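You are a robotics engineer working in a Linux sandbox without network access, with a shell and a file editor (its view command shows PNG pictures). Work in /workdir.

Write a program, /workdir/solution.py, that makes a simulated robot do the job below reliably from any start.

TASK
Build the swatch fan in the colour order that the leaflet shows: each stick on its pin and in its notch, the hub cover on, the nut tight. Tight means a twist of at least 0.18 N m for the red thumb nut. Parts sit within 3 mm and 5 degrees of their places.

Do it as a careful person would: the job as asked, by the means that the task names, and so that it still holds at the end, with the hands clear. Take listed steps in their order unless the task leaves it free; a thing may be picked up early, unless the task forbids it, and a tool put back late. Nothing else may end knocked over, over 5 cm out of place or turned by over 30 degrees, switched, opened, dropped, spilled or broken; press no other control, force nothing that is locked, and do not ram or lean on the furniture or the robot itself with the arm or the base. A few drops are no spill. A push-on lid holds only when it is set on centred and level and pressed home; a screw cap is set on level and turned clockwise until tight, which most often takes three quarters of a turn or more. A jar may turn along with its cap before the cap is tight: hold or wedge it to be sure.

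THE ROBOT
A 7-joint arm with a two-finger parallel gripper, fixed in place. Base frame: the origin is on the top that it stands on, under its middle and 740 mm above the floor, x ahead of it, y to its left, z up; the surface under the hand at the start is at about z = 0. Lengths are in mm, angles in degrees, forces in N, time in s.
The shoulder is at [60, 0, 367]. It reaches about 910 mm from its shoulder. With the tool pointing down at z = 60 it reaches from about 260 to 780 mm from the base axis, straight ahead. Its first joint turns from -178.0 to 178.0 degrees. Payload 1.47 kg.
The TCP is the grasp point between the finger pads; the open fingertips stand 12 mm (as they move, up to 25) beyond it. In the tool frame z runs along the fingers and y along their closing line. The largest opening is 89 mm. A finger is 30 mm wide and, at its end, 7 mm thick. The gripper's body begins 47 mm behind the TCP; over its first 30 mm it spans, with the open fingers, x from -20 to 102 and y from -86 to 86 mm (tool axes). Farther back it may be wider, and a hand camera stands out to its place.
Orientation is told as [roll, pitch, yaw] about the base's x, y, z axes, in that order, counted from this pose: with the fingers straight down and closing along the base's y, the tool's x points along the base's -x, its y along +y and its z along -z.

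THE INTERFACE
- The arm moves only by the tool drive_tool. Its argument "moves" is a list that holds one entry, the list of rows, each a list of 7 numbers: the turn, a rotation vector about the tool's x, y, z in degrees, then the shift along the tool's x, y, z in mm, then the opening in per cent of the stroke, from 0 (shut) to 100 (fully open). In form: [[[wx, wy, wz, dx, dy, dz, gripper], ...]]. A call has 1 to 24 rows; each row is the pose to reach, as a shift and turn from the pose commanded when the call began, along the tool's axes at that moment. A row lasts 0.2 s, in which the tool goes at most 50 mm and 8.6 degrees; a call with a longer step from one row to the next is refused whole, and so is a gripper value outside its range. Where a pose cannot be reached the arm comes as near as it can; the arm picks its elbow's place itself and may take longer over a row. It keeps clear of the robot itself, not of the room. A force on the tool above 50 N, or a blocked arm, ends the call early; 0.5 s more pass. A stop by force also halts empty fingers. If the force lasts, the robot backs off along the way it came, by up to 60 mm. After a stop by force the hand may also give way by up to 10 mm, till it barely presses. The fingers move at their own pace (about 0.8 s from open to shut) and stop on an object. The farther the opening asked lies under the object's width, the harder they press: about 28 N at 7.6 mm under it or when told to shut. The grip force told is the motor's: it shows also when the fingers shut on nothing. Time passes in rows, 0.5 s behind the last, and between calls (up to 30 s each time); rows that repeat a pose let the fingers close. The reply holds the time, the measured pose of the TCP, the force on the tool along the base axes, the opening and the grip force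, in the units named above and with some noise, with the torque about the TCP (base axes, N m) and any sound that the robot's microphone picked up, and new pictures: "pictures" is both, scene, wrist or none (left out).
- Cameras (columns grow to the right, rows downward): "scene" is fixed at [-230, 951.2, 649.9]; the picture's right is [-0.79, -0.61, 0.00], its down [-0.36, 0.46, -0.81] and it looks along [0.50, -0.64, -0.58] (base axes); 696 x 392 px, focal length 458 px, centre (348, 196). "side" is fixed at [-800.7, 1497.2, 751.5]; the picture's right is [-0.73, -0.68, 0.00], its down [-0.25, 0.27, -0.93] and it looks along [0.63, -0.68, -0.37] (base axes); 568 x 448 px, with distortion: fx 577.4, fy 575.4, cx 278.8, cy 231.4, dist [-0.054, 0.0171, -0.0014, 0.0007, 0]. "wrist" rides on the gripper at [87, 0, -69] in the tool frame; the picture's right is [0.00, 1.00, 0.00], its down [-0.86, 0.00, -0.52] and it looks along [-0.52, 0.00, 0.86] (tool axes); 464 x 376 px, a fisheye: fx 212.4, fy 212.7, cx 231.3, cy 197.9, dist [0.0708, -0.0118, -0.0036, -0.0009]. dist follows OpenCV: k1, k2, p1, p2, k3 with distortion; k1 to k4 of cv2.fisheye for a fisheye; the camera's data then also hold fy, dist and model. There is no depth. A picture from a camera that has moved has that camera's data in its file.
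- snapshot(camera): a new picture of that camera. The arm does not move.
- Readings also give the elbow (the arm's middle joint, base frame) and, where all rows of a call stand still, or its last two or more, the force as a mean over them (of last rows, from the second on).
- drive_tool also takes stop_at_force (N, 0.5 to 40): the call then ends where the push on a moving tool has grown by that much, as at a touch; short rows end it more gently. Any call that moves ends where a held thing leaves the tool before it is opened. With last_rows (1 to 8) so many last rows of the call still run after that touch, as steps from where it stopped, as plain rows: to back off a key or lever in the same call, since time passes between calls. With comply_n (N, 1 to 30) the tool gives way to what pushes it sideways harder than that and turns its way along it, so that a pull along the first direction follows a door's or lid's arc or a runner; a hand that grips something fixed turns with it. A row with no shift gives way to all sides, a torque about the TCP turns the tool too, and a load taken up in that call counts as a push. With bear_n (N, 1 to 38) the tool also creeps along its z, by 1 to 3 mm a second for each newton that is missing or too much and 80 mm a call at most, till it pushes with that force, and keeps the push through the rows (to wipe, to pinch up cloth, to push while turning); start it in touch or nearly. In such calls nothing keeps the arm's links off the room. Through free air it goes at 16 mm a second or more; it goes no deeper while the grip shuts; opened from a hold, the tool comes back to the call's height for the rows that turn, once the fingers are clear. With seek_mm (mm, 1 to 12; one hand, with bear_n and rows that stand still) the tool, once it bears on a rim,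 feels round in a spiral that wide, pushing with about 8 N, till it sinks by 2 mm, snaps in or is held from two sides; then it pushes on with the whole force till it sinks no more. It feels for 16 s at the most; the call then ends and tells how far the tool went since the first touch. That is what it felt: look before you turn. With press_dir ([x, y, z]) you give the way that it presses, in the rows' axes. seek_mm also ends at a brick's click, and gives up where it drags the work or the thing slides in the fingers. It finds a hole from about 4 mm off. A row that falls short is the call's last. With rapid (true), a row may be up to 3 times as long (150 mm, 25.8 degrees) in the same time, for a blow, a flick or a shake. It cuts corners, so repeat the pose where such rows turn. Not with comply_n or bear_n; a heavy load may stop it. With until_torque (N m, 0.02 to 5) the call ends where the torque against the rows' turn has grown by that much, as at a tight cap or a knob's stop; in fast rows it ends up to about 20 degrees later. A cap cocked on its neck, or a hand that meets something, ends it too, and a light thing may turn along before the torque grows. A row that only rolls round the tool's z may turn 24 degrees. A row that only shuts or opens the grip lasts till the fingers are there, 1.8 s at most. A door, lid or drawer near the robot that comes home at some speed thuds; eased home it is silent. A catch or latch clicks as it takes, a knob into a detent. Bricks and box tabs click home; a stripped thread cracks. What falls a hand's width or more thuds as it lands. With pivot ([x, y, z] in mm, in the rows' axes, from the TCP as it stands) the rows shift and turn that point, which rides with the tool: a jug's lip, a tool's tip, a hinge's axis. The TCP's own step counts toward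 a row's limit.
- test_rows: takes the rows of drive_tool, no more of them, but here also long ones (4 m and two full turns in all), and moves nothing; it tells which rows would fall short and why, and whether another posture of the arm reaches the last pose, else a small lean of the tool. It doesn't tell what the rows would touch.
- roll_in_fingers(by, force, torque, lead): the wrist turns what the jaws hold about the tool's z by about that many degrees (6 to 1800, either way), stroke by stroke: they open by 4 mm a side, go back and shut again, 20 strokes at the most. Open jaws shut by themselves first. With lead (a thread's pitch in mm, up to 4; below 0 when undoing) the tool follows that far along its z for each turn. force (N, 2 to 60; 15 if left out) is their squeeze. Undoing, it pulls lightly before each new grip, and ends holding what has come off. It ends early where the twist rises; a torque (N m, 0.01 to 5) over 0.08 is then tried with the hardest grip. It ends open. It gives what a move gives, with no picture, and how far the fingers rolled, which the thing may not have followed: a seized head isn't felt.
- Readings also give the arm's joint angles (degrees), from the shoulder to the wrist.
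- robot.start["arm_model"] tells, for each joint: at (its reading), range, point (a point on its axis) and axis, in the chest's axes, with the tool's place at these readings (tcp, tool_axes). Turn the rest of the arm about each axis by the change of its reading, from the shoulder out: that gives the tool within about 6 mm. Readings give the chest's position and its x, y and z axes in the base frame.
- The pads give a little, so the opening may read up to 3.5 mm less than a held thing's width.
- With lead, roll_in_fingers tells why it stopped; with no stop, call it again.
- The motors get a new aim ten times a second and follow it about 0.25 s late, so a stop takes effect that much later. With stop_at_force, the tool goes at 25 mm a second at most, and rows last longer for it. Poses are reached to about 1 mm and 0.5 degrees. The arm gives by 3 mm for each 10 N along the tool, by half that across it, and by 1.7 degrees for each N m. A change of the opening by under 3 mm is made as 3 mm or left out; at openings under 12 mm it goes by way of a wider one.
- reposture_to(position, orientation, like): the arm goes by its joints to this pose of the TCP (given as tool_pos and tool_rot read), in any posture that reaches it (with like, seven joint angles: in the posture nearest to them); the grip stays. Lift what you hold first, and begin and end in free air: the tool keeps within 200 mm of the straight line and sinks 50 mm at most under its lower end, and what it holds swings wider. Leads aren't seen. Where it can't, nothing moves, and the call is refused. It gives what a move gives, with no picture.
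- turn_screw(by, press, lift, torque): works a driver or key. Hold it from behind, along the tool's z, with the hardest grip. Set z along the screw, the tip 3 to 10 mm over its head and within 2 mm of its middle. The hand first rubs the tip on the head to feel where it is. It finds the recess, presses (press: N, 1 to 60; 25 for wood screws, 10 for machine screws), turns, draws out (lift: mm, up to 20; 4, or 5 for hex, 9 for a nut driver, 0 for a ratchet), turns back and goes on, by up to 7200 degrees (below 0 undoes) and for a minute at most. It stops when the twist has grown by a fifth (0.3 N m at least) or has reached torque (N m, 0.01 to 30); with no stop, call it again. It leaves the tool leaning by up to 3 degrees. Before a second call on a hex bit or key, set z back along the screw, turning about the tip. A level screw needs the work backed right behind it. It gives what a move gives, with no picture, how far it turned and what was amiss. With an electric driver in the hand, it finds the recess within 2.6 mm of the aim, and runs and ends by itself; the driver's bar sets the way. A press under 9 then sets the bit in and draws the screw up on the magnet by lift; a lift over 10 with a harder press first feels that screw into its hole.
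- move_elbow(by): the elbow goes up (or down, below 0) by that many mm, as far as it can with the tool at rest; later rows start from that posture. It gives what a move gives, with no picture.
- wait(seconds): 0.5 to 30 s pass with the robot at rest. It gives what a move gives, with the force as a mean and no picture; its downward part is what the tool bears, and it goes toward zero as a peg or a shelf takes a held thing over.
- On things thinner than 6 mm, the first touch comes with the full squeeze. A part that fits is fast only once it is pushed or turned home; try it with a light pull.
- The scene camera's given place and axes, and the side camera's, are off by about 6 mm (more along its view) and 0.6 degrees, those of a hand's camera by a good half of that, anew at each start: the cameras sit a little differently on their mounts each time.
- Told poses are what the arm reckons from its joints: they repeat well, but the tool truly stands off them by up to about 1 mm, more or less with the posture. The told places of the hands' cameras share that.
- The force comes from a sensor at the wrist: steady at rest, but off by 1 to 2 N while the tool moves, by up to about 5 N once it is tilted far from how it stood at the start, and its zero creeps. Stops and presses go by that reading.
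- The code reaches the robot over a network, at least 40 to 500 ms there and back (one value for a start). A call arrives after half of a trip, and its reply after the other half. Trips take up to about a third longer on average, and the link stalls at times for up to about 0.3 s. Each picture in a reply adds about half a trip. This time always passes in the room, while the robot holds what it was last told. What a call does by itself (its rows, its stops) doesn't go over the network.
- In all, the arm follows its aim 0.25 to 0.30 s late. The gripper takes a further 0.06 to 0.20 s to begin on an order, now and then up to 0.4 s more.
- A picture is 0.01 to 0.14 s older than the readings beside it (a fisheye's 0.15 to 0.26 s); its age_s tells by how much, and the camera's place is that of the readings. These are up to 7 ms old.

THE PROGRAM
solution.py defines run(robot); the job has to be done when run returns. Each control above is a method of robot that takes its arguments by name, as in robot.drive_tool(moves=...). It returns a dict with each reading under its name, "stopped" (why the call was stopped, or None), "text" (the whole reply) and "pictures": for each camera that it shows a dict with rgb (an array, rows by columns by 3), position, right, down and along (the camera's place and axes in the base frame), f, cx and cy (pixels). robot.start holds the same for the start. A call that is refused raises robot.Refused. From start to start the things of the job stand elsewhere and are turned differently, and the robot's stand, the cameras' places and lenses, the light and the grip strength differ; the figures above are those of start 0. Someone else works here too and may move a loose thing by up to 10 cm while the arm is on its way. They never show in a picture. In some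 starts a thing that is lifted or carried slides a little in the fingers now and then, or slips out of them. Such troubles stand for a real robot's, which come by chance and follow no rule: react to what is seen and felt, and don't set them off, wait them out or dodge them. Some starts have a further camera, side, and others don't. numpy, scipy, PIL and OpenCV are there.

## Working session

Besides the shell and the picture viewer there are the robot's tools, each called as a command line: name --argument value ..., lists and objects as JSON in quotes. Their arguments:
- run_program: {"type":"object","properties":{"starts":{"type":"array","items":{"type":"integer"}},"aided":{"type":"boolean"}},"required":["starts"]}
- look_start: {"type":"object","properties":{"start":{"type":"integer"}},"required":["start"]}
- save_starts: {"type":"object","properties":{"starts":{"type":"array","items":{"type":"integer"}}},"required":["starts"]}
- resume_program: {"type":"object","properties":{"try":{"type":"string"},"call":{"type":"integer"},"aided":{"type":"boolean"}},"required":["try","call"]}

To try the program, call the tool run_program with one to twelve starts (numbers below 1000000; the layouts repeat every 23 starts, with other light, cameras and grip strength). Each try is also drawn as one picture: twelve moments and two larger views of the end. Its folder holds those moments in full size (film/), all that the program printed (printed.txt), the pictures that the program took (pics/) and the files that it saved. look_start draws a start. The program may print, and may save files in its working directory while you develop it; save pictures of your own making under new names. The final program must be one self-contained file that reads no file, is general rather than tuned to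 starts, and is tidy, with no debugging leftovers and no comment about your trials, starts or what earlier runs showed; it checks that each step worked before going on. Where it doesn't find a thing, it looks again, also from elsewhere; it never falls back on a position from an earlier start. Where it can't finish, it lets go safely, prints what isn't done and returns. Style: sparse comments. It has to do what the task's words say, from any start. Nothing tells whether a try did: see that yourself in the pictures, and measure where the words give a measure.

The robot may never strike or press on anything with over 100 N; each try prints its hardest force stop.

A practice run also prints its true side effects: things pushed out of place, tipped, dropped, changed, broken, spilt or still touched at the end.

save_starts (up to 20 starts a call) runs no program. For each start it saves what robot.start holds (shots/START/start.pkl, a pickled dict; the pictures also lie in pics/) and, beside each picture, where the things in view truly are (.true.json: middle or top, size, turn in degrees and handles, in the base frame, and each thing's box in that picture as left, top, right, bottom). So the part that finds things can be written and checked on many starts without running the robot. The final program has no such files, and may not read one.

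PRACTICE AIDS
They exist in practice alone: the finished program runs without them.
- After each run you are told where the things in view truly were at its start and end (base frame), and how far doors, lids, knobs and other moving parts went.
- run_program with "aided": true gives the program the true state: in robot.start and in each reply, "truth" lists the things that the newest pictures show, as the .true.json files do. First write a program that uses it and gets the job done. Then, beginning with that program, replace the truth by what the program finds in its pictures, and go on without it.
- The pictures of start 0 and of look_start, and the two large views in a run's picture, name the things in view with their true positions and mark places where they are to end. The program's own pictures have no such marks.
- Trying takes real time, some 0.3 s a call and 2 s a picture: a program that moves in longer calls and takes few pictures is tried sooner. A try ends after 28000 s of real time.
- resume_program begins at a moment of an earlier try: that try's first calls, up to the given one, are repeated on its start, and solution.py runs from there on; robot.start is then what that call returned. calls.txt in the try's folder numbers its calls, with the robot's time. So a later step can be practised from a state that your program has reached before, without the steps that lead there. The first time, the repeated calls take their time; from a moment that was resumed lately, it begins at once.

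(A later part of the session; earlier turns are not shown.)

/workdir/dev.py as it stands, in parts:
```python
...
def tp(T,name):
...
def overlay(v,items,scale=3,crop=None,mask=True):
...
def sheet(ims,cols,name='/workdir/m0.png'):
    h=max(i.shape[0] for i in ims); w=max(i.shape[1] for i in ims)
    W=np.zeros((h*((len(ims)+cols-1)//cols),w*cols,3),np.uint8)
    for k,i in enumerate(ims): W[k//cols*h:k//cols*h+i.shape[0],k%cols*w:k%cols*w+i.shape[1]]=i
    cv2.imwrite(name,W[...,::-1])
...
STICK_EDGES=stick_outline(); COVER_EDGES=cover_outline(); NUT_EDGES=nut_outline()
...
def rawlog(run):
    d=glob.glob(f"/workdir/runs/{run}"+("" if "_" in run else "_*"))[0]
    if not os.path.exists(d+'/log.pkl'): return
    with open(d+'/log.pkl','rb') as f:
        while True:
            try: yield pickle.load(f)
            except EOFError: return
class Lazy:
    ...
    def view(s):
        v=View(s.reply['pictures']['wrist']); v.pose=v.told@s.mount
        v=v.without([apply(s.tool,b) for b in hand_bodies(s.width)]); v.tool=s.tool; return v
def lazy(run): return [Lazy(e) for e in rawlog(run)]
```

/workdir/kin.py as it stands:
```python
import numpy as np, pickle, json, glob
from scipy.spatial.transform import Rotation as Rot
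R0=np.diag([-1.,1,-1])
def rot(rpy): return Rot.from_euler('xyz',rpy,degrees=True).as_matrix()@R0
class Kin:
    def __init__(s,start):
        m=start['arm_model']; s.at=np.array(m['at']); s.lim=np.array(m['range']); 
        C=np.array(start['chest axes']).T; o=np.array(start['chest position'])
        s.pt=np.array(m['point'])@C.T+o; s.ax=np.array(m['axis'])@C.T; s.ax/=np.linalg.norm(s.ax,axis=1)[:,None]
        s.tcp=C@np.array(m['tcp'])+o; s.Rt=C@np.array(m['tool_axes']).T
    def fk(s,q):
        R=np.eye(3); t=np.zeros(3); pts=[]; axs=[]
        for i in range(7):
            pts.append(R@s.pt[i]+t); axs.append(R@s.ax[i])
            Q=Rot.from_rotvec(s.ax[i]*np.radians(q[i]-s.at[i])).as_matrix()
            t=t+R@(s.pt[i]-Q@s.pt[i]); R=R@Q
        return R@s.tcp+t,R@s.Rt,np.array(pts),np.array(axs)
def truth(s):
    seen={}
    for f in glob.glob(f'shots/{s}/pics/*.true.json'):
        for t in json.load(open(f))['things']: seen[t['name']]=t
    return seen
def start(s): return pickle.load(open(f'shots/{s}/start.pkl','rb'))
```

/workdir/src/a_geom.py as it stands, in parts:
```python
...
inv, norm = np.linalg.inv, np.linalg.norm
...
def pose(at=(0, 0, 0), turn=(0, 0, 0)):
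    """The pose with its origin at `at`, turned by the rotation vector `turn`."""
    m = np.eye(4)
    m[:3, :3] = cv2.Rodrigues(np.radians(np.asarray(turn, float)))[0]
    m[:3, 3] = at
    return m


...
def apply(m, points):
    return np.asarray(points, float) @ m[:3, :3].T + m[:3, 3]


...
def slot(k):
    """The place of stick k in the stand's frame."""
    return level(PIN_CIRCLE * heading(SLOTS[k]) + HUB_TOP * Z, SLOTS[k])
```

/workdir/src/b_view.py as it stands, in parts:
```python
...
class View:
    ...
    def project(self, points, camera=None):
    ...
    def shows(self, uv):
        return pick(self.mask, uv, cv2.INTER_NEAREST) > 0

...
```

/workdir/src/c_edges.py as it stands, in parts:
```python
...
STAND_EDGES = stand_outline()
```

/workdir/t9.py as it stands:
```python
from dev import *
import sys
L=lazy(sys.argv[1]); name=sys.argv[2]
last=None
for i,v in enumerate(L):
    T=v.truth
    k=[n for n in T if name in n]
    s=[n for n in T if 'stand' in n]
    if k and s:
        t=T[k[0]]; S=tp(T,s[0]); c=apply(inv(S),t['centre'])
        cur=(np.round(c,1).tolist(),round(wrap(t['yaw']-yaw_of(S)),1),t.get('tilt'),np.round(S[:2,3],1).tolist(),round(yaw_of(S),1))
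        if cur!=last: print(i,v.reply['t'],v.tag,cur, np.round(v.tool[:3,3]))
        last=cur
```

```bash
cd /workdir && grep -E '!!|STOP|False|=====|SHORT' runs/022_start19/trace.txt | cut -c1-200 | tail -32; awk '$1>440 && $1<475' runs/022_start19/trace.txt | cut -c1-150 | head -60
```

```text
 284.6 c140 p41 install ===== blue stick
 323.1 c159 p46 install ===== purple stick
 356.1 c178 p51 install ===== pink stick
 385.3 c197 p56 install ===== brown stick
 416.1 c216 p61 install ===== black stick
 456.4 c238 p67 install ===== hub cover
 458.4 c240 p68 sits teal stick False
 458.4 c240 p68 sits blue stick False
 471.6 c246 p71 sits blue stick False
 522.3 c272 p78 move SHORT [-0.1, -0.5, -1.5, -0.2, 0.2, -0.2] [77.0, 32.0, -0.0, 128.0, 0.0, 20.0, 142.0]
 524.9 c274 p78 !! pick Trouble the fingers missed the blue stick [167.7, 453.8, 44.1, -0.1, 0.3, 113.2] [77.0, 32.4, -0.3, 127.6, 0.6, 20.3, 143.0] []
 554.0 c286 p82 move SHORT [-0.2, -0.5, -1.5, 0.0, -0.1, 0.1] [78.0, 32.0, -1.0, 128.0, 2.0, 20.0, 150.0]
 567.5 c296 p84 !! install Trouble the blue stick would not go down [168.1, 452.5, 47.4, -0.8, 1.0, 105.3] [76.0, 31.9, 0.5, 127.2, -1.3, 22.0, 152.3] []
 584.9 c309 p87 install ===== blue stick
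 629.2 c333 p94 install ===== hub cover
 631.3 c335 p95 sits teal stick False
 631.3 c335 p95 sits blue stick False
 637.1 c337 p96 sits teal stick False
 709.8 c371 p107 move SHORT [0.4, -1.0, -1.6, -0.4, -0.0, 0.1] [80.0, 31.0, -1.0, 131.0, 2.0, 19.0, 134.0]
 733.2 c387 p112 !! install Trouble the stand is not to be seen [133.7, 432.6, 108.5, -0.4, 0.7, 131.4] [76.3, 18.7, 3.8, 134.8, -3.0, 27.3, 131.2] []
 766.4 c409 p121 !! install Trouble the stand is not to be seen [115.3, 412.7, 108.0, -0.7, 0.5, 149.9] [74.2, 15.8, 7.7, 139.8, -6.0, 25.0, 117.2] []
 784.7 c421 p126 !! install Trouble the stand is not to be seen [133.4, 433.3, 108.4, -0.3, 0.3, 132.2] [77.6, 18.6, 2.6, 135.1, -2.3, 26.5, 130.0] []
 807.8 c435 p132 !! install Trouble the stand is not to be seen [114.6, 412.6, 108.4, -0.2, 0.2, 149.9] [73.9, 15.7, 8.0, 140.1, -5.4, 24.6, 116.6] []
 860.1 c462 p139 !! install Trouble the stand is not to be seen [130.4, 434.6, 108.4, -6.6, 0.0, 132.3] [78.1, 19.3, 3.8, 133.5, -13.0, 29.3, 140.7] []
 886.0 c479 p144 install ===== teal stick
 896.6 c486 p147 move SHORT [0.0, -0.1, -1.6, 0.0, 0.2, -0.1] [78.0, 32.0, -1.0, 128.0, 2.0, 20.0, 151.0]
 917.3 c501 p150 install ===== blue stick
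 962.4 c525 p157 install ===== hub cover
 964.5 c527 p158 sits teal stick False
 964.5 c527 p158 sits blue stick False
1008.3 c552 p167 install ===== thumb nut
1019.5 c559 p169 !! tighten Trouble quick end [190.2, 369.0, 74.0, -0.3, -0.0, -19.2] [67.2, 18.8, 2.8, 144.5, -3.4, 17.0, -87.7] []
 440.7 c227 p64 travel [192.0, 369.0, 108.0] lean 0 [66, 12, 4, 146, -2, 22, -42]
 441.8 c228 p65 fit size_up 0.74 [-0.1, 0.7, 0.0, -0.2, -0.4, -0.0]
 441.8 c228 p65 fit size_up 0.74 [-0.1, 0.7, 0.0, -0.2, -0.4, -0.0]
 441.8 c228 p65 fit size_up 0.74 [-0.1, 0.7, 5.0, -0.2, -0.4, -0.0]
 441.8 c228 p65 fit size_up 0.73 [3.8, 0.8, 0.0, -0.4, -0.4, -0.0]
 441.8 c228 p65 fit size_up 0.85 [-3.4, 0.5, -0.1, 0.2, 0.4, -0.0]
 441.8 c228 p65 fit size_up 0.85 [-3.4, 0.5, 4.9, 0.2, 0.3, -0.0]
 441.8 c228 p65 fit size_up 0.47 [1.3, 0.0, 4.1, 2.1, -7.2, 0.0]
 441.8 c228 p65 fit size_up 0.85 [-7.4, 0.5, -0.1, 0.2, 0.4, -0.0]
 441.8 c228 p65 fit size_up 0.85 [-7.4, 0.5, 4.9, 0.2, 0.3, -0.0]
 441.8 c228 p65 fit size_up 0.85 [-12.4, 0.5, 4.9, 0.2, 0.3, -0.0]
 441.8 c228 p65 spot_stand [191.0, 369.1, 0.2, -0.1, -0.0, 24.1] 0.93
 444.2 c230 p66 fit size_up 0.74 [0.6, -0.1, 0.0, -0.1, -1.5, -0.0]
 444.2 c230 p66 fit size_up 0.74 [0.6, -0.1, 0.0, -0.1, -1.5, -0.0]
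 444.2 c230 p66 fit size_up 0.74 [0.5, -0.1, 4.9, -0.1, -0.7, -0.0]
 444.2 c230 p66 fit size_up 0.73 [4.4, -0.1, 0.4, 0.1, -3.3, 0.0]
 444.2 c230 p66 fit size_up 0.74 [-3.4, -0.1, -0.0, -0.1, -1.5, -0.0]
 444.2 c230 p66 fit size_up 0.75 [-3.4, -0.1, 4.9, -0.1, -1.4, -0.0]
 444.2 c230 p66 fit size_up 0.73 [-7.3, -0.1, 0.2, -0.1, -2.8, -0.0]
 444.2 c230 p66 fit size_up 0.70 [-7.2, -0.1, 5.1, -0.1, -2.8, -0.0]
 444.2 c230 p66 spot_stand [190.9, 369.0, 0.1, -0.1, -0.1, 24.1] 0.90
 447.8 c232 p66 lower -2.7 F=[-0.2, -0.4, -1.0]
 450.9 c234 p66 lower 0.4 F=[0.0, 0.0, 0.3]
 452.4 c235 p66 grip 40.0 -> 39.9 G=0.0 F=[0.0, -0.4, 0.5]
 455.1 c237 p67 spot_stand [190.7, 369.0, 0.1, -0.1, -0.1, 24.1] 0.91
 455.1 c237 p67 fit sits 0.84 [-0.6, 0.3, 0.2, -0.3, -0.4, 0.0]
 455.1 c237 p67 sits hub cover True
 456.4 c238 p67 install ===== hub cover
 457.4 c239 p67 travel [199.0, 351.0, 139.0] lean 0 [62, 5, 6, 148, 0, 27, -46]
 458.4 c240 p68 spot_stand [191.0, 369.1, -0.1, -0.1, -0.1, 24.1] 0.96
 458.4 c240 p68 fit sits 1.00 [0.1, -0.3, -0.1, -0.0, 0.0, 0.5]
 458.4 c240 p68 sits red stick True
 458.4 c240 p68 fit sits 1.00 [-0.5, -0.0, 0.1, 0.1, -0.0, 0.1]
 458.4 c240 p68 sits orange stick True
 458.4 c240 p68 fit sits 1.00 [-0.1, 0.3, -0.1, -0.0, 0.0, 0.4]
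 458.4 c240 p68 sits yellow stick True
 458.4 c240 p68 fit sits 1.00 [-0.2, 0.4, -0.0, 0.0, 0.0, -0.0]
 458.4 c240 p68 sits green stick True
 458.4 c240 p68 fit sits 0.50 [-0.0, 0.5, 0.0, -0.0, 0.0, -0.0]
 458.4 c240 p68 sits teal stick False
 458.4 c240 p68 fit sits 0.50 [0.0, 0.5, -0.0, -0.0, -0.0, -0.0]
 458.4 c240 p68 sits blue stick False
 458.4 c240 p68 fit sits 1.00 [0.2, 0.4, -0.1, 0.0, 0.0, 0.1]
 458.4 c240 p68 sits purple stick True
 458.4 c240 p68 fit sits 0.97 [0.3, 0.4, -0.1, 0.0, 0.0, -0.0]
 458.4 c240 p68 sits pink stick True
 458.4 c240 p68 fit sits 1.00 [0.4, 0.5, -0.0, 0.0, -0.0, 0.1]
 458.4 c240 p68 sits brown stick True
 458.4 c240 p68 fit sits 0.71 [0.2, -0.2, -0.0, 0.0, 0.0, 0.3]
 458.4 c240 p68 sits black stick True
 458.4 c240 p68 fit sits 0.96 [-0.5, 0.3, 0.5, -0.1, 0.0, -0.0]
 458.4 c240 p68 sits hub cover True
 463.1 c241 p68 travel [132.0, 459.0, 79.0] lean 0 [81, 26, 0, 129, 1, 24, 137]
 464.2 c242 p69 spot_stand None 0.18
 466.8 c243 p69 travel [124.0, 438.0, 79.0] lean 0 [82, 24, 0, 134, 0, 22, 69]
 467.8 c244 p70 spot_stand [190.4, 369.1, 0.1, -0.1, -0.0, 24.1] 0.92
 467.8 c244 p70 fit sits 1.00 [0.1, 0.2, 0.4, 0.1, -0.1, 0.1]
 467.8 c244 p70 sits teal stick True
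 470.5 c245 p70 travel [163.0, 473.0, 79.0] lean 0 [78, 29, -1, 125, 1, 26, 152]
 471.6 c246 p71 spot_stand [190.9, 368.3, -1.5, -0.1, -0.0, 33.3] 0.50
```

```bash
cd /workdir && awk '$1>471 && $1<480' runs/022_start19/trace.txt | cut -c1-150 | head -12; python - <<'E'
from dev import *
L=lazy('022_start19')
ims=[]
for i in (62,68,69,71):
    v=L[i].view(); S=L[68].stand
    ims.append(overlay(v,[(STAND_EDGES,S)]+[(STICK_EDGES,S@slot(k)) for k in (4,5)],1.6))
sheet(ims,2)
E
```

```text
 471.6 c246 p71 spot_stand [190.9, 368.3, -1.5, -0.1, -0.0, 33.3] 0.50
 471.6 c246 p71 sits blue stick False
 474.3 c247 p71 travel [136.0, 446.0, 77.0] lean 0 [80, 25, 0, 132, -1, 23, 77]
 475.4 c248 p72 spot_stand None 0.14
```

View /workdir/m0.png

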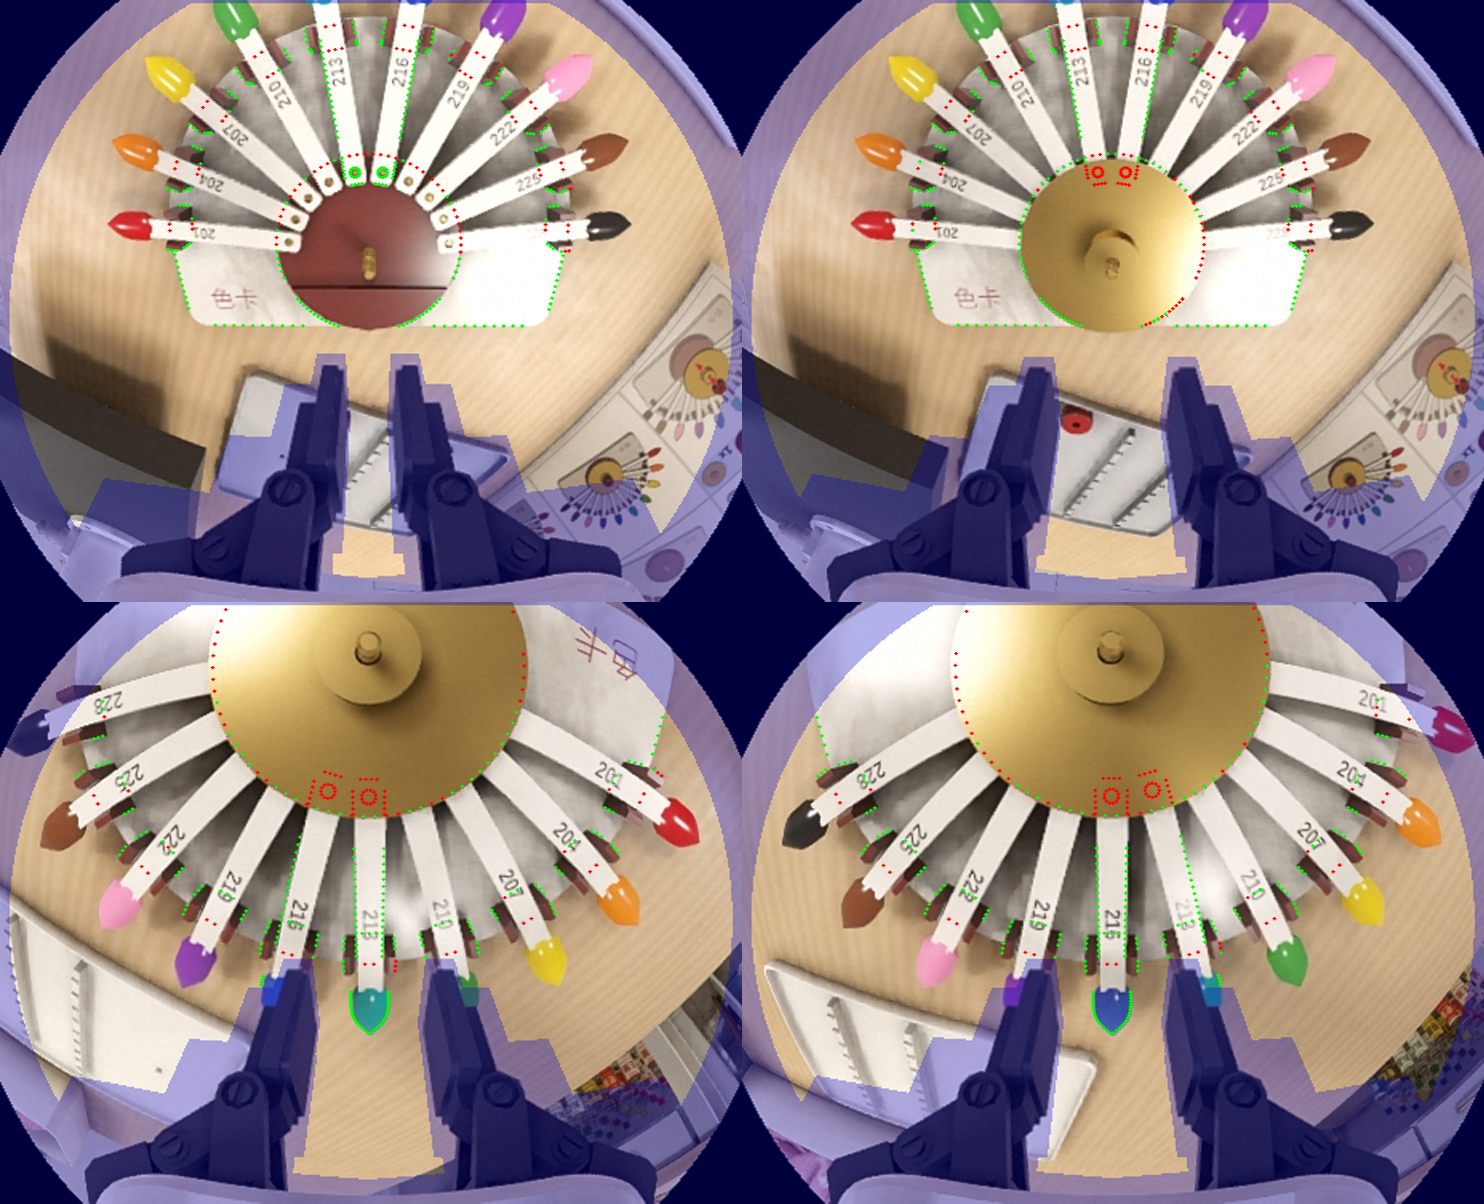

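```bash
cd /workdir && grep -E '!!|STOP|=====' runs/022_start20/trace.txt | cut -c1-170 | head -64; python t9.py 022_start20 "thumb" | head -30
```

```text
  77.5 c28 p12 survey ===== survey
 104.6 c42 p16 !! install Trouble the red stick would not go down [205.7, 446.3, 45.5, 1.2, -1.5, 79.4] [81.3, 32.5, -7.8, 128.4, 14.3, 18.1, 161.8] []
 122.3 c55 p19 install ===== red stick
 155.9 c74 p24 install ===== orange stick
 183.9 c93 p29 install ===== yellow stick
 210.7 c112 p34 install ===== green stick
 240.0 c132 p39 install ===== teal stick
 269.5 c151 p44 install ===== blue stick
 298.6 c171 p49 install ===== purple stick
 326.1 c190 p54 install ===== pink stick
 353.3 c207 p60 !! lower Trouble the hand was held up on its way [231.2, 277.0, 54.1, 0.3, 0.5, -64.3] [53.9, 16.7, 3.1, 157.1, -3.7, 6.0, -55.1] [[208.7, 321.1, 21.7, 95
 377.4 c224 p66 !! install Trouble the brown stick is not in its seat [214.3, 268.6, 79.0, 0.0, -0.1, -134.3] [59.5, 8.7, 0.5, 161.0, -1.1, 10.3, 15.3] []
 410.1 c246 p72 install ===== brown stick
 432.2 c260 p76 !! install Trouble the black stick would not go down [201.2, 275.3, 45.7, -0.8, -0.7, -82.7] [63.9, 17.6, -1.2, 158.9, -1.8, 4.5, -32.7] []
 443.6 c268 p78 !! install Trouble the black stick would not go down [201.1, 275.4, 45.6, -0.8, -0.6, -82.6] [61.5, 17.6, 0.3, 158.8, -5.4, 4.5, -30.2] []
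 460.1 c281 p81 install ===== black stick
 494.2 c303 p87 install ===== hub cover
 531.0 c315 p93 !! pick Trouble the thumb nut is out of reach [339.0, 155.8, 91.9, 0.1, -0.1, -115.8] [24.7, 6.5, 4.0, 159.5, -2.4, 13.9, -33.2] []
 640.7 c368 p111 !! install Trouble the stand is not to be seen [188.9, 361.0, 287.3, 0.1, 0.1, 124.7] [70.1, -13.7, 0.2, 138.2, 0.2, 55.6, 125.5] []
 668.4 c385 p116 install ===== teal stick
 715.6 c411 p124 install ===== blue stick
 753.6 c435 p131 install ===== hub cover
 838.3 c473 p143 !! pick Trouble the fingers missed the teal stick [276.6, 373.0, 44.5, -0.2, -0.0, 16.4] [56.7, 28.7, 2.5, 135.2, -5.0, 16.3, -132.7] []
 889.7 c502 p151 install ===== teal stick
 899.7 c509 p153 !! pick Trouble the fingers missed the blue stick [275.4, 345.2, 50.2, -0.0, -0.0, -1.0] [55.4, 25.1, 2.0, 140.7, -3.7, 14.2, -118.1] []
 932.8 c529 p158 !! install Trouble the blue stick would not go down [274.3, 346.7, 47.4, -0.4, 0.2, -10.0] [56.2, 25.8, 1.6, 140.1, -2.9, 14.6, -109.5] []
 949.9 c542 p161 install ===== blue stick
 987.7 c566 p168 install ===== hub cover
1035.2 c584 p175 note STOP stopped in row 3: the held thing left the tool F=[0.1, -0.3, -0.4] M=[0.07, 0.02, 0.0] 
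1038.2 c586 p176 !! install Trouble the thumb nut has left the fingers [189.9, 361.2, 107.9, -0.2, -0.3, -109.6] [68.2, 11.4, 1.9, 146.7, -1.2, 22.2, 0.7] []
1125.8 c625 p188 !! pick Trouble the fingers missed the teal stick [276.9, 373.2, 44.2, 0.4, 0.2, 16.6] [56.0, 28.7, 3.0, 135.5, -4.1, 15.7, -133.9] []
1208.6 c647 p197 !! inspect Trouble the stand was not found [-129.7, -329.3, 320.1, 0.2, 0.2, -94.9] [-117.4, -16.5, -2.3, 135.1, -0.8, 61.7, 155.6] []
1247.2 c672 p203 install ===== teal stick
1257.4 c679 p205 !! pick Trouble the fingers missed the blue stick [276.6, 346.0, 44.0, -0.2, 0.0, -1.4] [55.4, 26.5, 1.9, 140.0, -4.3, 13.7, -117.3] []
1297.6 c704 p211 install ===== blue stick
1335.8 c728 p218 install ===== hub cover
1457.0 c788 p248 !! pick Trouble not found: thumb nut [19.8, 363.3, 170.3, 0.1, -0.2, 136.3] [91.0, -2.8, 5.4, 149.9, 0.5, 32.9, 139.7] []
1573.5 c842 p275 !! pick Trouble not found: thumb nut [20.1, 363.5, 170.3, 0.2, -0.1, 136.0] [91.0, -2.9, 5.3, 150.0, 0.8, 32.7, 139.6] []
1692.4 c896 p302 !! pick Trouble not found: thumb nut [20.6, 363.2, 169.9, 0.0, 0.1, 136.1] [92.6, -2.7, 3.7, 149.8, 0.4, 33.0, 139.8] []
1778.9 c934 p314 !! pick Trouble the fingers missed the teal stick [276.7, 373.4, 44.3, 0.1, -0.2, 16.4] [56.2, 28.7, 2.9, 135.4, -5.2, 15.7, -132.6] []
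1988.4 c956 p323 !! inspect Trouble the stand was not found [-130.2, -329.2, 319.6, 0.1, 0.1, -95.1] [-117.4, -16.6, -2.4, 135.2, -0.8, 61.5, 155.8] []
2026.3 c980 p329 install ===== teal stick
2057.2 c1002 p335 install ===== blue stick
2077.0 c1013 p339 note STOP stopped in row 4: the held thing left the tool F=[0.6, 0.5, -0.6] M=[-0.07, 0.07, -0.03] 
2081.7 c1016 p340 !! install Trouble the hub cover has left the fingers [189.6, 361.2, 107.6, -0.5, 0.3, 179.1] [68.5, 11.4, 1.7, 146.9, -1.9, 21.8, 72.9] []
2118.2 c1041 p347 install ===== hub cover
2236.9 c1095 p374 !! pick Trouble not found: thumb nut [20.2, 363.4, 170.0, 0.0, -0.0, 136.4] [91.6, -2.7, 4.7, 149.8, 0.4, 33.0, 139.6] []
2352.7 c1149 p401 !! pick Trouble not found: thumb nut [20.4, 363.0, 170.2, -0.1, 0.0, 136.1] [91.5, -2.8, 4.8, 149.9, 0.3, 33.0, 140.0] []
2469.2 c1203 p428 !! pick Trouble not found: thumb nut [20.4, 363.0, 170.1, 0.3, 0.0, 136.0] [90.6, -2.9, 5.6, 150.0, 1.0, 32.8, 139.4] []
2586.2 c1257 p455 !! pick Trouble not found: thumb nut [20.1, 363.4, 170.4, 0.1, -0.0, 136.1] [91.0, -2.8, 5.3, 149.9, 0.6, 32.9, 139.7] []
2704.6 c1311 p482 !! pick Trouble not found: thumb nut [20.3, 363.4, 170.2, -0.0, -0.4, 136.2] [91.2, -2.9, 5.2, 150.0, 0.2, 32.6, 139.9] []
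2827.3 c1365 p509 !! pick Trouble not found: thumb nut [20.2, 363.4, 170.3, 0.2, -0.2, 136.0] [90.9, -2.9, 5.3, 150.0, 0.6, 32.7, 139.8] []
2904.6 c1402 p521 !! pick Trouble the fingers missed the teal stick [277.0, 373.0, 42.4, -0.4, -0.0, 0.7] [56.9, 29.1, 2.3, 134.9, -4.8, 16.4, -117.2] []
3130.7 c1424 p530 !! inspect Trouble the stand was not found [-130.3, -329.0, 319.7, 0.2, -0.0, -95.0] [-117.7, -16.6, -2.2, 135.2, -0.6, 61.5, 155.5] []
3162.1 c1444 p535 !! install Trouble the teal stick would not go down [274.8, 373.5, 47.0, 0.2, 0.6, 8.0] [58.4, 28.1, 1.4, 135.4, -0.3, 16.6, -128.1] []
3172.4 c1452 p537 !! install Trouble the teal stick would not go down [277.1, 372.9, 46.8, 0.1, 0.5, 8.0] [58.0, 28.2, 1.5, 135.3, -0.8, 16.6, -127.9] []
3189.3 c1465 p540 install ===== teal stick
3199.8 c1472 p542 !! pick Trouble the fingers missed the blue stick [276.3, 345.7, 44.1, 0.1, 0.1, -17.4] [55.8, 26.4, 1.6, 140.4, -2.6, 13.2, -102.8] []
3240.6 c1497 p548 install ===== blue stick
3280.2 c1521 p555 install ===== hub cover
3393.2 c1573 p581 !! pick Trouble not found: thumb nut [20.4, 363.7, 170.1, -0.2, -0.1, 136.1] [91.3, -2.7, 5.0, 149.7, 0.1, 33.0, 140.1] []
0 5.8 look_from ([147.0, 181.7, 7.0], 104.0, 0, [189.5, 361.2], -92.0) [171. 388. 320.]
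104 605.3 look_from ([147.0, 180.7, 7.0], 104.0, 0, [190.5, 361.2], -92.0) [107. 479.  92.]
108 633.2 size_up ([149.5, 179.1, 7.0], 103.0, 0, [189.5, 360.6], -91.0) [189. 360. 108.]
157 927.4 size_up ([150.5, 179.1, 7.0], 103.0, 0, [189.5, 361.6], -91.0) [190. 361. 108.]
176 1038.2 size_up ([164.4, 183.4, 13.0], 88.0, 90, [189.5, 361.6], -91.0) [190. 361. 108.]
187 1117.7 look_from ([163.4, 182.4, 13.0], 88.0, 90, [190.5, 360.6], -91.0) [326. 404.  92.]
200 1232.2 size_up ([164.4, 182.4, 13.0], 88.0, 90, [190.5, 361.6], -91.0) [189. 360. 106.]
```

```bash
cd /workdir && awk '$1>515 && $1<642' runs/022_start20/trace.txt | grep -vE 'fit sits|sits .* True' | cut -c1-170 | head -70; python - <<'E'
from dev import *
L=lazy('022_start20')
ims=[]
for i in (93,104,106,108,174,176):
    v=L[i].view(); ims.append(overlay(v,[],1.3,mask=False))
sheet(ims,3)
E
```

```text
 516.5 c310 p90 travel [296.0, 342.0, 78.0] lean 0 [54, 21, 2, 140, -1, 20, -113]
 517.5 c311 p91 spot_stand None 0.16
 524.1 c312 p91 travel [286.0, 363.0, 78.0] lean 0 [59, 22, -1, 137, 1, 20, 164]
 525.1 c313 p92 spot_stand [189.9, 360.7, 0.1, -0.1, 0.0, -91.2] 0.93
 525.1 c313 p92 inspect 11 seated
 530.0 c314 p92 travel [339.0, 156.0, 92.0] lean 0 [25, 6, 4, 160, -2, 14, -33]
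 531.0 c315 p93 spot thumb nut [365.5, 208.2, 4.0, -0.5, 0.0, 0.0]
 531.0 c315 p93 !! pick Trouble the thumb nut is out of reach [339.0, 155.8, 91.9, 0.1, -0.1, -115.8] [24.7, 6.5, 4.0, 159.5, -2.4, 13.9, -33.2] []
 535.1 c317 p93 travel [170.0, 362.0, 138.0] lean 0 [64, 5, 9, 148, -2, 27, 76]
 536.1 c318 p94 spot_stand [189.7, 361.2, -0.3, 0.0, -0.0, -91.2] 0.97
 536.1 c318 p94 sits teal stick False
 536.1 c318 p94 sits blue stick False
 541.1 c319 p94 travel [296.0, 376.0, 79.0] lean 0 [59, 24, -1, 134, 1, 22, -131]
 542.1 c320 p95 spot_stand [188.8, 361.0, -0.4, 0.0, 0.0, 25.9] 0.37
 542.1 c320 p95 sits teal stick False
 547.2 c321 p95 travel [120.0, 427.0, 78.0] lean 0 [82, 23, 0, 136, 0, 21, 67]
 548.2 c322 p96 spot_stand None 0.25
 553.7 c323 p96 travel [151.0, 448.0, 79.0] lean 0 [74, 26, 4, 131, -4, 24, -153]
 554.7 c324 p97 spot_stand None 0.07
 561.8 c325 p97 travel [158.0, 463.0, 79.0] lean 0 [78, 28, 0, 127, 0, 25, 152]
 563.0 c326 p98 spot_stand None 0.14
 565.5 c327 p98 travel [144.0, 445.0, 79.0] lean 0 [79, 25, 1, 132, -1, 23, 83]
 566.5 c328 p99 spot_stand None 0.28
 572.0 c329 p99 travel [180.0, 456.0, 78.0] lean 0 [72, 27, 3, 128, -3, 25, -139]
 573.0 c330 p100 spot_stand None 0.33
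 573.0 c330 p100 inspect 9 seated
 573.0 c330 p100 recover done
 577.0 c331 p100 travel [170.0, 307.0, 101.0] lean 0 [71, 5, -1, 158, 0, 16, 0]
 578.0 c332 p101 spot hub cover [189.9, 361.5, 26.1, -0.2, 0.3, 0.0]
 579.0 c333 p101 travel [170.0, 308.0, 101.0] lean 0 [71, 5, -1, 158, 0, 16, 0]
 580.0 c334 p102 spot hub cover [190.0, 361.5, 26.1, -0.3, 0.2, 0.0]
 582.5 c336 p103 fit pick 0.87 [0.0, 0.0, 0.1, -0.0, -0.1, -0.0]
 586.8 c338 p103 grip 0 -> 26.7 G=22.0 F=[0.6, 0.2, 0.3]
 589.2 c340 p103 pick hub cover held [-0.0, 0.0, -30.6, 0.1, -0.2, 0.1]
 593.1 c341 p103 travel [220.0, 606.0, 108.0] lean 0 [76, 46, -1, 87, 0, 47, 160]
 597.3 c343 p103 lower 0.2 F=[0.5, 0.0, -0.6]
 598.9 c344 p103 grip 40.0 -> 40.3 G=0.1 F=[0.5, -0.1, 0.2]
 602.8 c347 p103 put_back done
 604.3 c348 p103 travel [107.0, 478.0, 92.0] lean 0 [84, 26, 0, 126, 0, 28, 140]
 605.3 c349 p104 spot teal stick None
 605.3 c349 p104 hunches []
 610.1 c350 p104 travel [164.0, 397.0, 170.0] lean 0 [69, 5, 6, 141, -1, 35, 0]
 611.1 c351 p105 spot teal stick [236.2, 363.7, 15.1, -0.6, -2.9, 9.4]
 614.7 c352 p105 travel [335.0, 380.0, 91.0] lean 0 [50, 25, 4, 128, -4, 27, -133]
 615.7 c353 p106 spot teal stick [234.1, 366.7, 21.0, -0.1, -0.6, 7.9]
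 618.4 c355 p107 fit pick 0.98 [0.3, 0.3, 0.5, -0.2, 0.2, 0.0]
 621.5 c356 p107 move SHORT [-0.7, 0.3, -1.5, -0.1, -0.3, -0.0] [57.0, 29.0, 2.0, 135.0, -5.0, 16.0, -126.0]
 624.1 c358 p107 grip 0 -> 11.2 G=22.1 F=[0.3, -1.5, 0.1]
 626.5 c360 p107 pick teal stick held [-42.7, 0.7, -22.3, -0.4, -0.1, -1.0]
 632.2 c361 p107 travel [189.0, 360.0, 108.0] lean 0 [71, 11, -1, 147, 1, 22, 124]
 633.2 c362 p108 fit size_up 0.85 [-0.6, -0.9, -1.5, 0.3, -0.8, 1.1]
 633.2 c362 p108 spot_stand None 0.19
 634.7 c363 p108 travel [189.0, 361.0, 168.0] lean 1 [72, 1, -1, 146, -1, 34, 127]
 635.7 c364 p109 fit size_up 0.94 [0.8, 0.1, 1.9, 0.1, 0.9, 0.1]
 635.7 c364 p109 spot_stand None 0.32
 637.2 c365 p109 travel [189.0, 361.0, 228.0] lean 0 [71, -8, -1, 143, 0, 45, 126]
 638.2 c366 p110 fit size_up 0.92 [0.1, 0.1, 0.0, 0.1, 0.1, 0.1]
 638.2 c366 p110 spot_stand None 0.42
 639.7 c367 p110 travel [189.0, 361.0, 287.0] lean 0 [70, -14, 0, 138, 0, 56, 126]
 640.7 c368 p111 fit size_up 0.72 [-1.2, -0.3, -0.8, 0.1, -0.6, 0.1]
 640.7 c368 p111 fit size_up 0.72 [-1.2, -0.3, -0.8, 0.1, -0.6, 0.1]
 640.7 c368 p111 fit size_up 0.72 [-0.7, -0.3, 3.1, 0.1, -1.1, 0.1]
 640.7 c368 p111 fit size_up 0.72 [2.7, -0.3, -0.5, 0.1, -0.5, 0.1]
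 640.7 c368 p111 fit size_up 0.70 [-2.1, -0.3, 0.9, 0.2, -3.6, 0.1]
 640.7 c368 p111 fit size_up 0.65 [-1.1, -0.4, -0.7, 0.1, 0.5, 0.1]
 640.7 c368 p111 fit size_up 0.87 [-3.1, -0.3, 3.5, 0.1, -0.5, 0.1]
 640.7 c368 p111 fit size_up 0.62 [-0.0, -0.3, -2.9, 0.3, -3.6, 0.0]
 640.7 c368 p111 fit size_up 0.55 [-0.7, -0.2, 3.2, 0.0, 4.2, -0.0]
 640.7 c368 p111 fit size_up 0.59 [-0.7, -0.5, 0.0, 0.1, 2.0, 0.2]
 640.7 c368 p111 fit size_up 0.59 [0.5, -0.4, 2.7, 0.1, 1.2, 0.2]
```

View /workdir/m0.png

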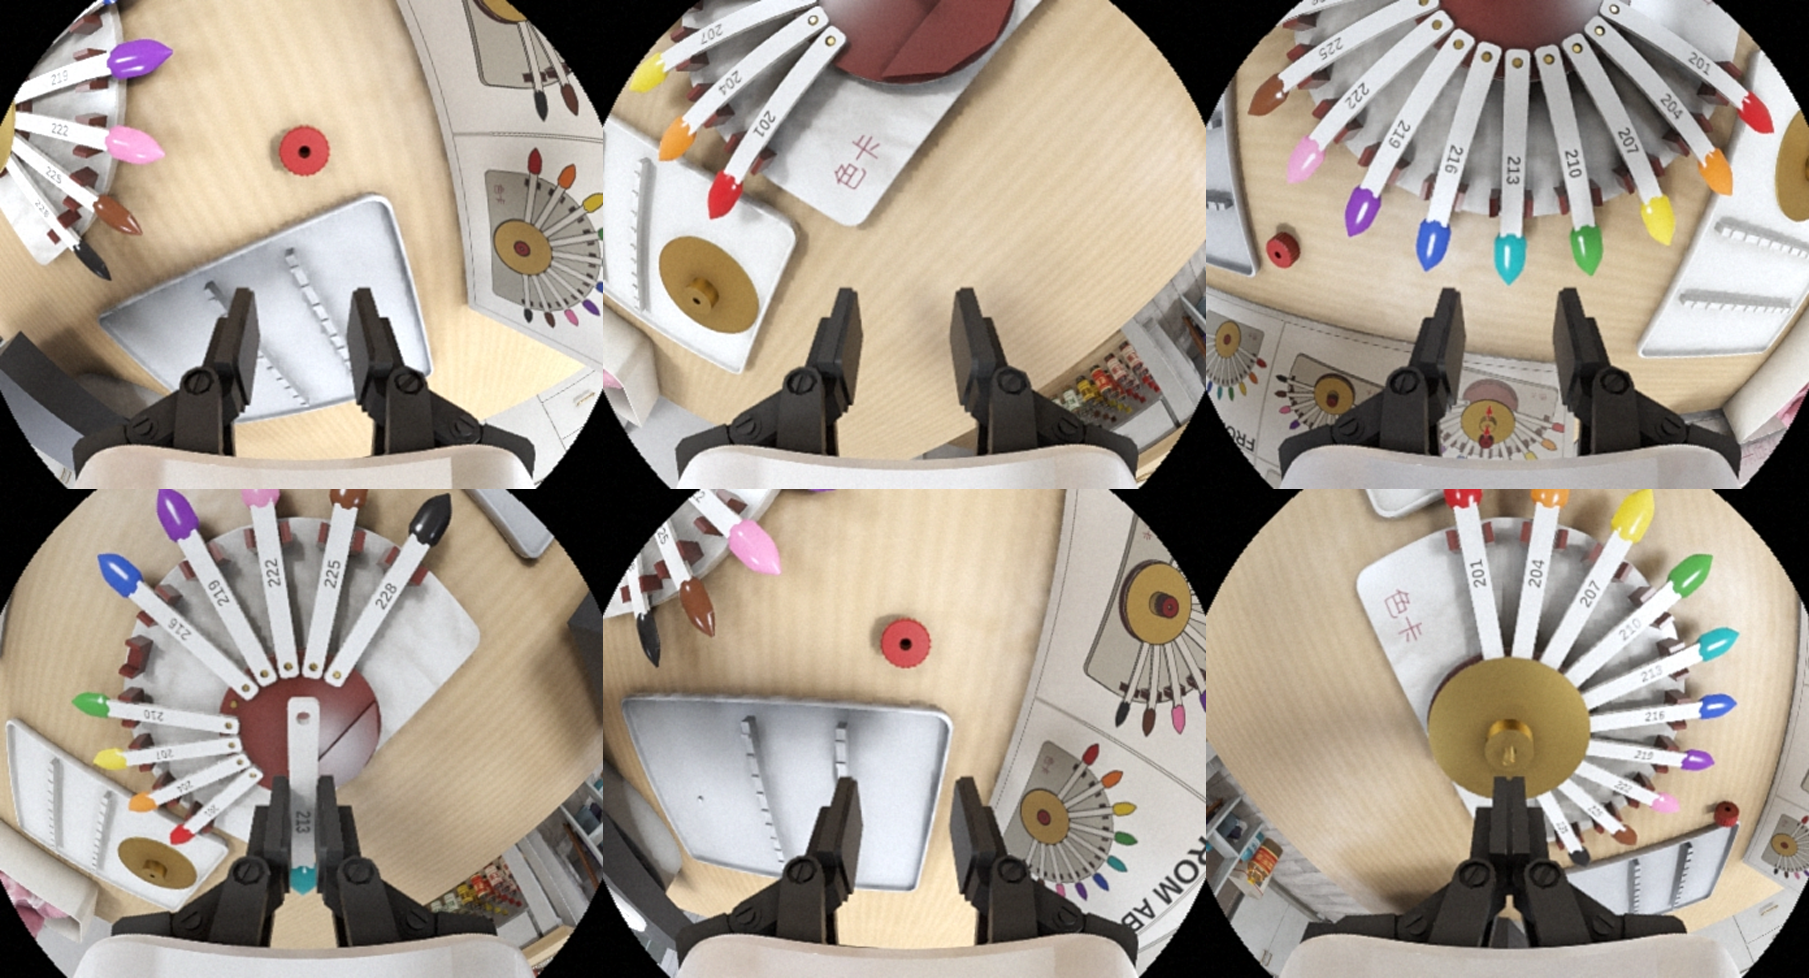

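```bash
cd /workdir && cat > t15.py <<'E'
from dev import *
import re
for d in sorted(glob.glob('runs/02[0123]_start*')):
    run=d[5:]; out=[]; prev=None
    for i,e in enumerate(rawlog(run)):
        l=Lazy(e)
        if l.tag!='size_up' or l.held is None or i>130: prev=None if l.tag=='pick' else prev; continue
        kind='stick' if l.width<15 else 'other'
        cands=[t for t in l.truth.values() if ('stick' in t['name'] or 'cover' in t['name'] or 'nut' in t['name']) and t['centre'][2]>32]
        if not cands or l.width<5: continue
        t=max(cands,key=lambda t:t['centre'][2])
        off=(57,0,3) if 'stick' in t['name'] else (0,0,8) if 'cover' in t['name'] else (0,0,7)
        if prev is None: prev=l.held
        err=apply(inv(l.tool@prev),t['centre'])-off
        if abs(err[0])>2.2 or abs(err[2])>2.2 or t['tilt']>4: out.append((i,t['name'][:6],np.round(err,1).tolist(),t['tilt']))
    print(run,out[:9],flush=True)
far=[]
for s in range(23):
    T=truth(s); S=tp(T,'swatch stand')
    far.append(max(norm(np.array(t['centre'][:2])-S[:2,3]) for n,t in T.items() if 'stick' in n or 'nut' in n or 'hub cover' in n))
print(np.round(far))
E
timeout 570 python t15.py
```

```text
020_start0 [(25, 'yellow', [-0.5, -0.1, -3.6], 3), (26, 'yellow', [-0.6, -0.2, -6.8], 3), (40, 'blue s', [-1.2, -0.6, -0.1], 33), (66, 'hub co', [42.1, 0.5, -11.0], 0), (67, 'hub co', [42.3, 0.6, -10.6], 0), (74, 'red th', [43.9, 0.1, -10.9], 0), (75, 'red th', [43.2, 0.1, -10.8], 1)]
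020_start2 [(66, 'hub co', [42.5, 0.4, -14.0], 1), (67, 'hub co', [42.1, 0.3, -14.4], 0), (74, 'red th', [43.8, 0.4, -11.5], 0), (75, 'red th', [43.6, 0.2, -11.8], 0)]
021_start1 [(21, 'orange', [2.4, 0.9, 0.3], 1), (66, 'hub co', [42.9, -0.7, -10.8], 0), (67, 'hub co', [42.5, -1.3, -10.3], 0), (74, 'red th', [42.9, 1.1, -9.6], 1), (75, 'red th', [42.1, 0.6, -9.0], 1)]
021_start10 [(66, 'hub co', [42.8, -1.1, -9.9], 0), (67, 'hub co', [42.6, 0.0, -10.4], 0), (75, 'red th', [40.2, -0.1, -14.0], 1), (76, 'red th', [40.4, 0.7, -13.4], 2)]
021_start11 []
021_start13 [(66, 'hub co', [44.2, 0.4, -9.8], 0), (67, 'hub co', [43.5, 0.9, -9.7], 0), (74, 'red th', [44.3, 0.6, -9.6], 0), (75, 'red th', [43.6, 1.4, -9.9], 1)]
021_start3 [(66, 'hub co', [43.4, 0.2, -9.9], 0), (67, 'hub co', [42.8, -0.2, -9.9], 1), (74, 'red th', [44.4, 0.2, -10.2], 0), (75, 'red th', [43.8, 0.4, -10.7], 1)]
021_start4 [(40, 'blue s', [-0.2, 0.7, -3.1], 0), (41, 'blue s', [-0.4, 0.7, -3.3], 1), (42, 'blue s', [-1.3, 0.6, -3.1], 1), (43, 'blue s', [-0.2, 0.5, -3.1], 2), (44, 'blue s', [-0.8, 0.5, -3.4], 1), (45, 'blue s', [-0.7, 0.7, -2.5], 2), (51, 'purple', [-0.3, 0.6, -3.3], 2), (71, 'hub co', [43.0, 0.1, -11.4], 0), (72, 'hub co', [42.7, 0.0, -11.2], 0)]
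021_start5 [(81, 'black ', [0.9, -0.3, 2.9], 2), (86, 'hub co', [43.7, -0.0, -9.7], 0), (87, 'hub co', [43.5, 0.7, -9.8], 0), (94, 'red th', [44.6, 0.7, -9.3], 0), (95, 'red th', [44.5, 0.1, -9.6], 1)]
021_start7 [(67, 'hub co', [43.3, 1.2, -10.2], 0), (68, 'hub co', [43.5, 0.8, -10.4], 0), (75, 'red th', [44.3, 0.1, -10.7], 0), (76, 'red th', [44.5, 0.7, -10.2], 1)]
022_start11 [(37, 'teal s', [-0.5, 0.8, -2.7], 3), (51, 'pink s', [-0.5, 0.7, -2.7], 3), (52, 'pink s', [-0.3, 0.2, -2.7], 1), (79, 'hub co', [42.6, -0.6, -10.9], 0), (80, 'hub co', [42.7, 0.1, -10.5], 1), (93, 'red th', [51.1, 0.4, -9.0], 0), (94, 'red th', [50.9, -0.5, -9.3], 1)]
022_start12 [(66, 'hub co', [43.5, -0.1, -11.0], 0), (67, 'hub co', [42.7, -0.1, -11.1], 0), (74, 'red th', [42.6, 0.5, -11.1], 0), (75, 'red th', [42.8, -0.1, -10.0], 0)]
022_start14 []
022_start15 [(45, 'purple', [-0.1, 0.8, 2.8], 1), (46, 'purple', [0.0, 0.7, 2.7], 1), (72, 'hub co', [41.5, -0.3, -11.1], 0), (73, 'hub co', [41.6, -1.3, -9.9], 0), (80, 'red th', [42.1, 0.1, -12.7], 0), (81, 'red th', [42.0, 0.3, -12.5], 1)]
022_start17 [(35, 'teal s', [0.3, 0.1, 2.4], 1), (36, 'teal s', [-0.4, 0.2, 2.8], 1), (45, 'purple', [-0.4, 0.3, 2.4], 1), (46, 'purple', [-0.6, 0.6, 2.3], 0), (70, 'hub co', [43.0, -0.1, -10.1], 0), (71, 'hub co', [43.0, -0.4, -9.9], 0), (78, 'red th', [39.5, -0.5, -13.7], 1), (79, 'red th', [39.2, -0.5, -13.0], 2)]
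022_start18 []
022_start19 [(65, 'hub co', [43.2, 1.1, -11.5], 0), (66, 'hub co', [43.3, 0.5, -11.3], 0), (83, 'blue s', [-0.1, -0.0, -2.5], 0), (85, 'blue s', [-0.8, -0.1, -3.1], 1), (86, 'blue s', [-0.7, 0.6, -2.9], 1), (92, 'hub co', [42.8, 0.2, -11.1], 0), (93, 'hub co', [42.8, 0.6, -11.0], 0), (111, 'teal s', [1.0, 0.4, -2.8], 2), (112, 'teal s', [0.3, -0.2, -2.2], 1)]
022_start20 [(59, 'brown ', [-7.3, -0.4, -1.3], 2), (60, 'brown ', [-8.3, -0.2, -1.2], 1), (61, 'brown ', [-8.1, -0.2, -0.4], 1), (62, 'brown ', [-7.6, 0.4, -0.9], 2), (85, 'hub co', [42.3, 0.1, -15.2], 0), (86, 'hub co', [42.0, -0.1, -15.1], 0), (109, 'teal s', [-1.1, 0.1, -2.3], 1), (110, 'teal s', [-0.9, 0.1, -2.6], 0), (111, 'teal s', [-0.2, -0.3, -2.4], 0)]
022_start22 [(42, 'teal s', [-1.4, 0.3, -2.4], 1), (47, 'blue s', [-1.5, -0.2, -0.2], 5), (48, 'blue s', [-1.0, 0.0, -0.3], 7), (49, 'blue s', [-1.3, -0.1, -0.3], 7), (50, 'blue s', [-1.8, 0.6, -0.2], 7), (51, 'blue s', [-1.1, 0.6, -0.5], 7), (52, 'blue s', [-1.5, 0.3, 0.2], 6), (53, 'blue s', [-0.9, 0.7, 0.4], 6)]
022_start6 [(66, 'hub co', [43.6, -0.2, -11.3], 0), (67, 'hub co', [43.5, -0.6, -11.6], 0), (74, 'red th', [41.8, -0.4, -14.3], 1), (75, 'red th', [40.8, 0.2, -14.2], 1)]
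022_start8 [(55, 'brown ', [-5.8, -0.4, 0.3], 4), (56, 'brown ', [-6.0, 0.4, 0.7], 1), (69, 'hub co', [43.0, 0.5, -10.2], 1), (70, 'hub co', [42.7, -0.1, -10.5], 4), (97, 'hub co', [43.5, -0.5, -10.5], 0), (98, 'hub co', [43.0, 0.1, -11.0], 4), (105, 'red th', [41.9, 0.4, -11.5], 1), (106, 'red th', [41.9, 0.3, -12.0], 1)]
022_start9 [(67, 'hub co', [41.9, 0.1, -11.8], 0), (68, 'hub co', [41.6, 0.1, -11.2], 1), (73, 'red th', [41.7, -0.4, -13.4], 0), (74, 'red th', [41.3, -0.7, -12.2], 1)]
023_start15 []
023_start8 []
[415. 398. 399. 378. 395. 362. 363. 351. 373. 390. 356. 345. 364. 397. 425. 364. 360. 362. 361. 390. 377. 365. 374.]
```

```bash
cd /workdir && python - <<'E'
from dev import *
ims=[]
for i,e in enumerate(rawlog('022_start20')):
    if i<176 or i>420: continue
    l=Lazy(e); t=l.truth.get('red thumb nut')
    if not t: continue
    v=l.view(); d=norm(np.array(t['centre'])-v.pose[:3,3])
    if d<260 and v.shows(v.project(np.array([t['centre']],float))).all():
        key=tuple(np.round(v.pose[:3,3]/25))
        if key in [k for k,_ in ims]: continue
        ims.append((key,overlay(v,[],6,crop=(t['centre'],50,50),mask=False))); print(i,round(d),t['centre'],t['yaw'],np.round(v.pose[:3,3]))
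sheet([i for _,i in ims[:10]],5)
E
```

```text
188 260 [370.0, 194.0, 13.0] -3.0 [199. 348. 133.]
198 257 [370.0, 194.0, 13.0] -3.0 [252. 369. 159.]
204 251 [370.0, 194.0, 13.0] -3.0 [250. 359. 159.]
224 206 [370.0, 194.0, 13.0] -3.0 [338. 287. 195.]
225 224 [370.0, 194.0, 13.0] -3.0 [355. 196. 236.]
227 240 [370.0, 194.0, 13.0] -3.0 [434. 256. 236.]
231 257 [370.0, 194.0, 13.0] -3.0 [279. 283. 237.]
233 257 [370.0, 194.0, 13.0] -3.0 [239. 269. 221.]
239 234 [370.0, 194.0, 13.0] -3.0 [345. 129. 237.]
254 228 [370.0, 194.0, 13.0] -3.0 [335. 219. 237.]
```

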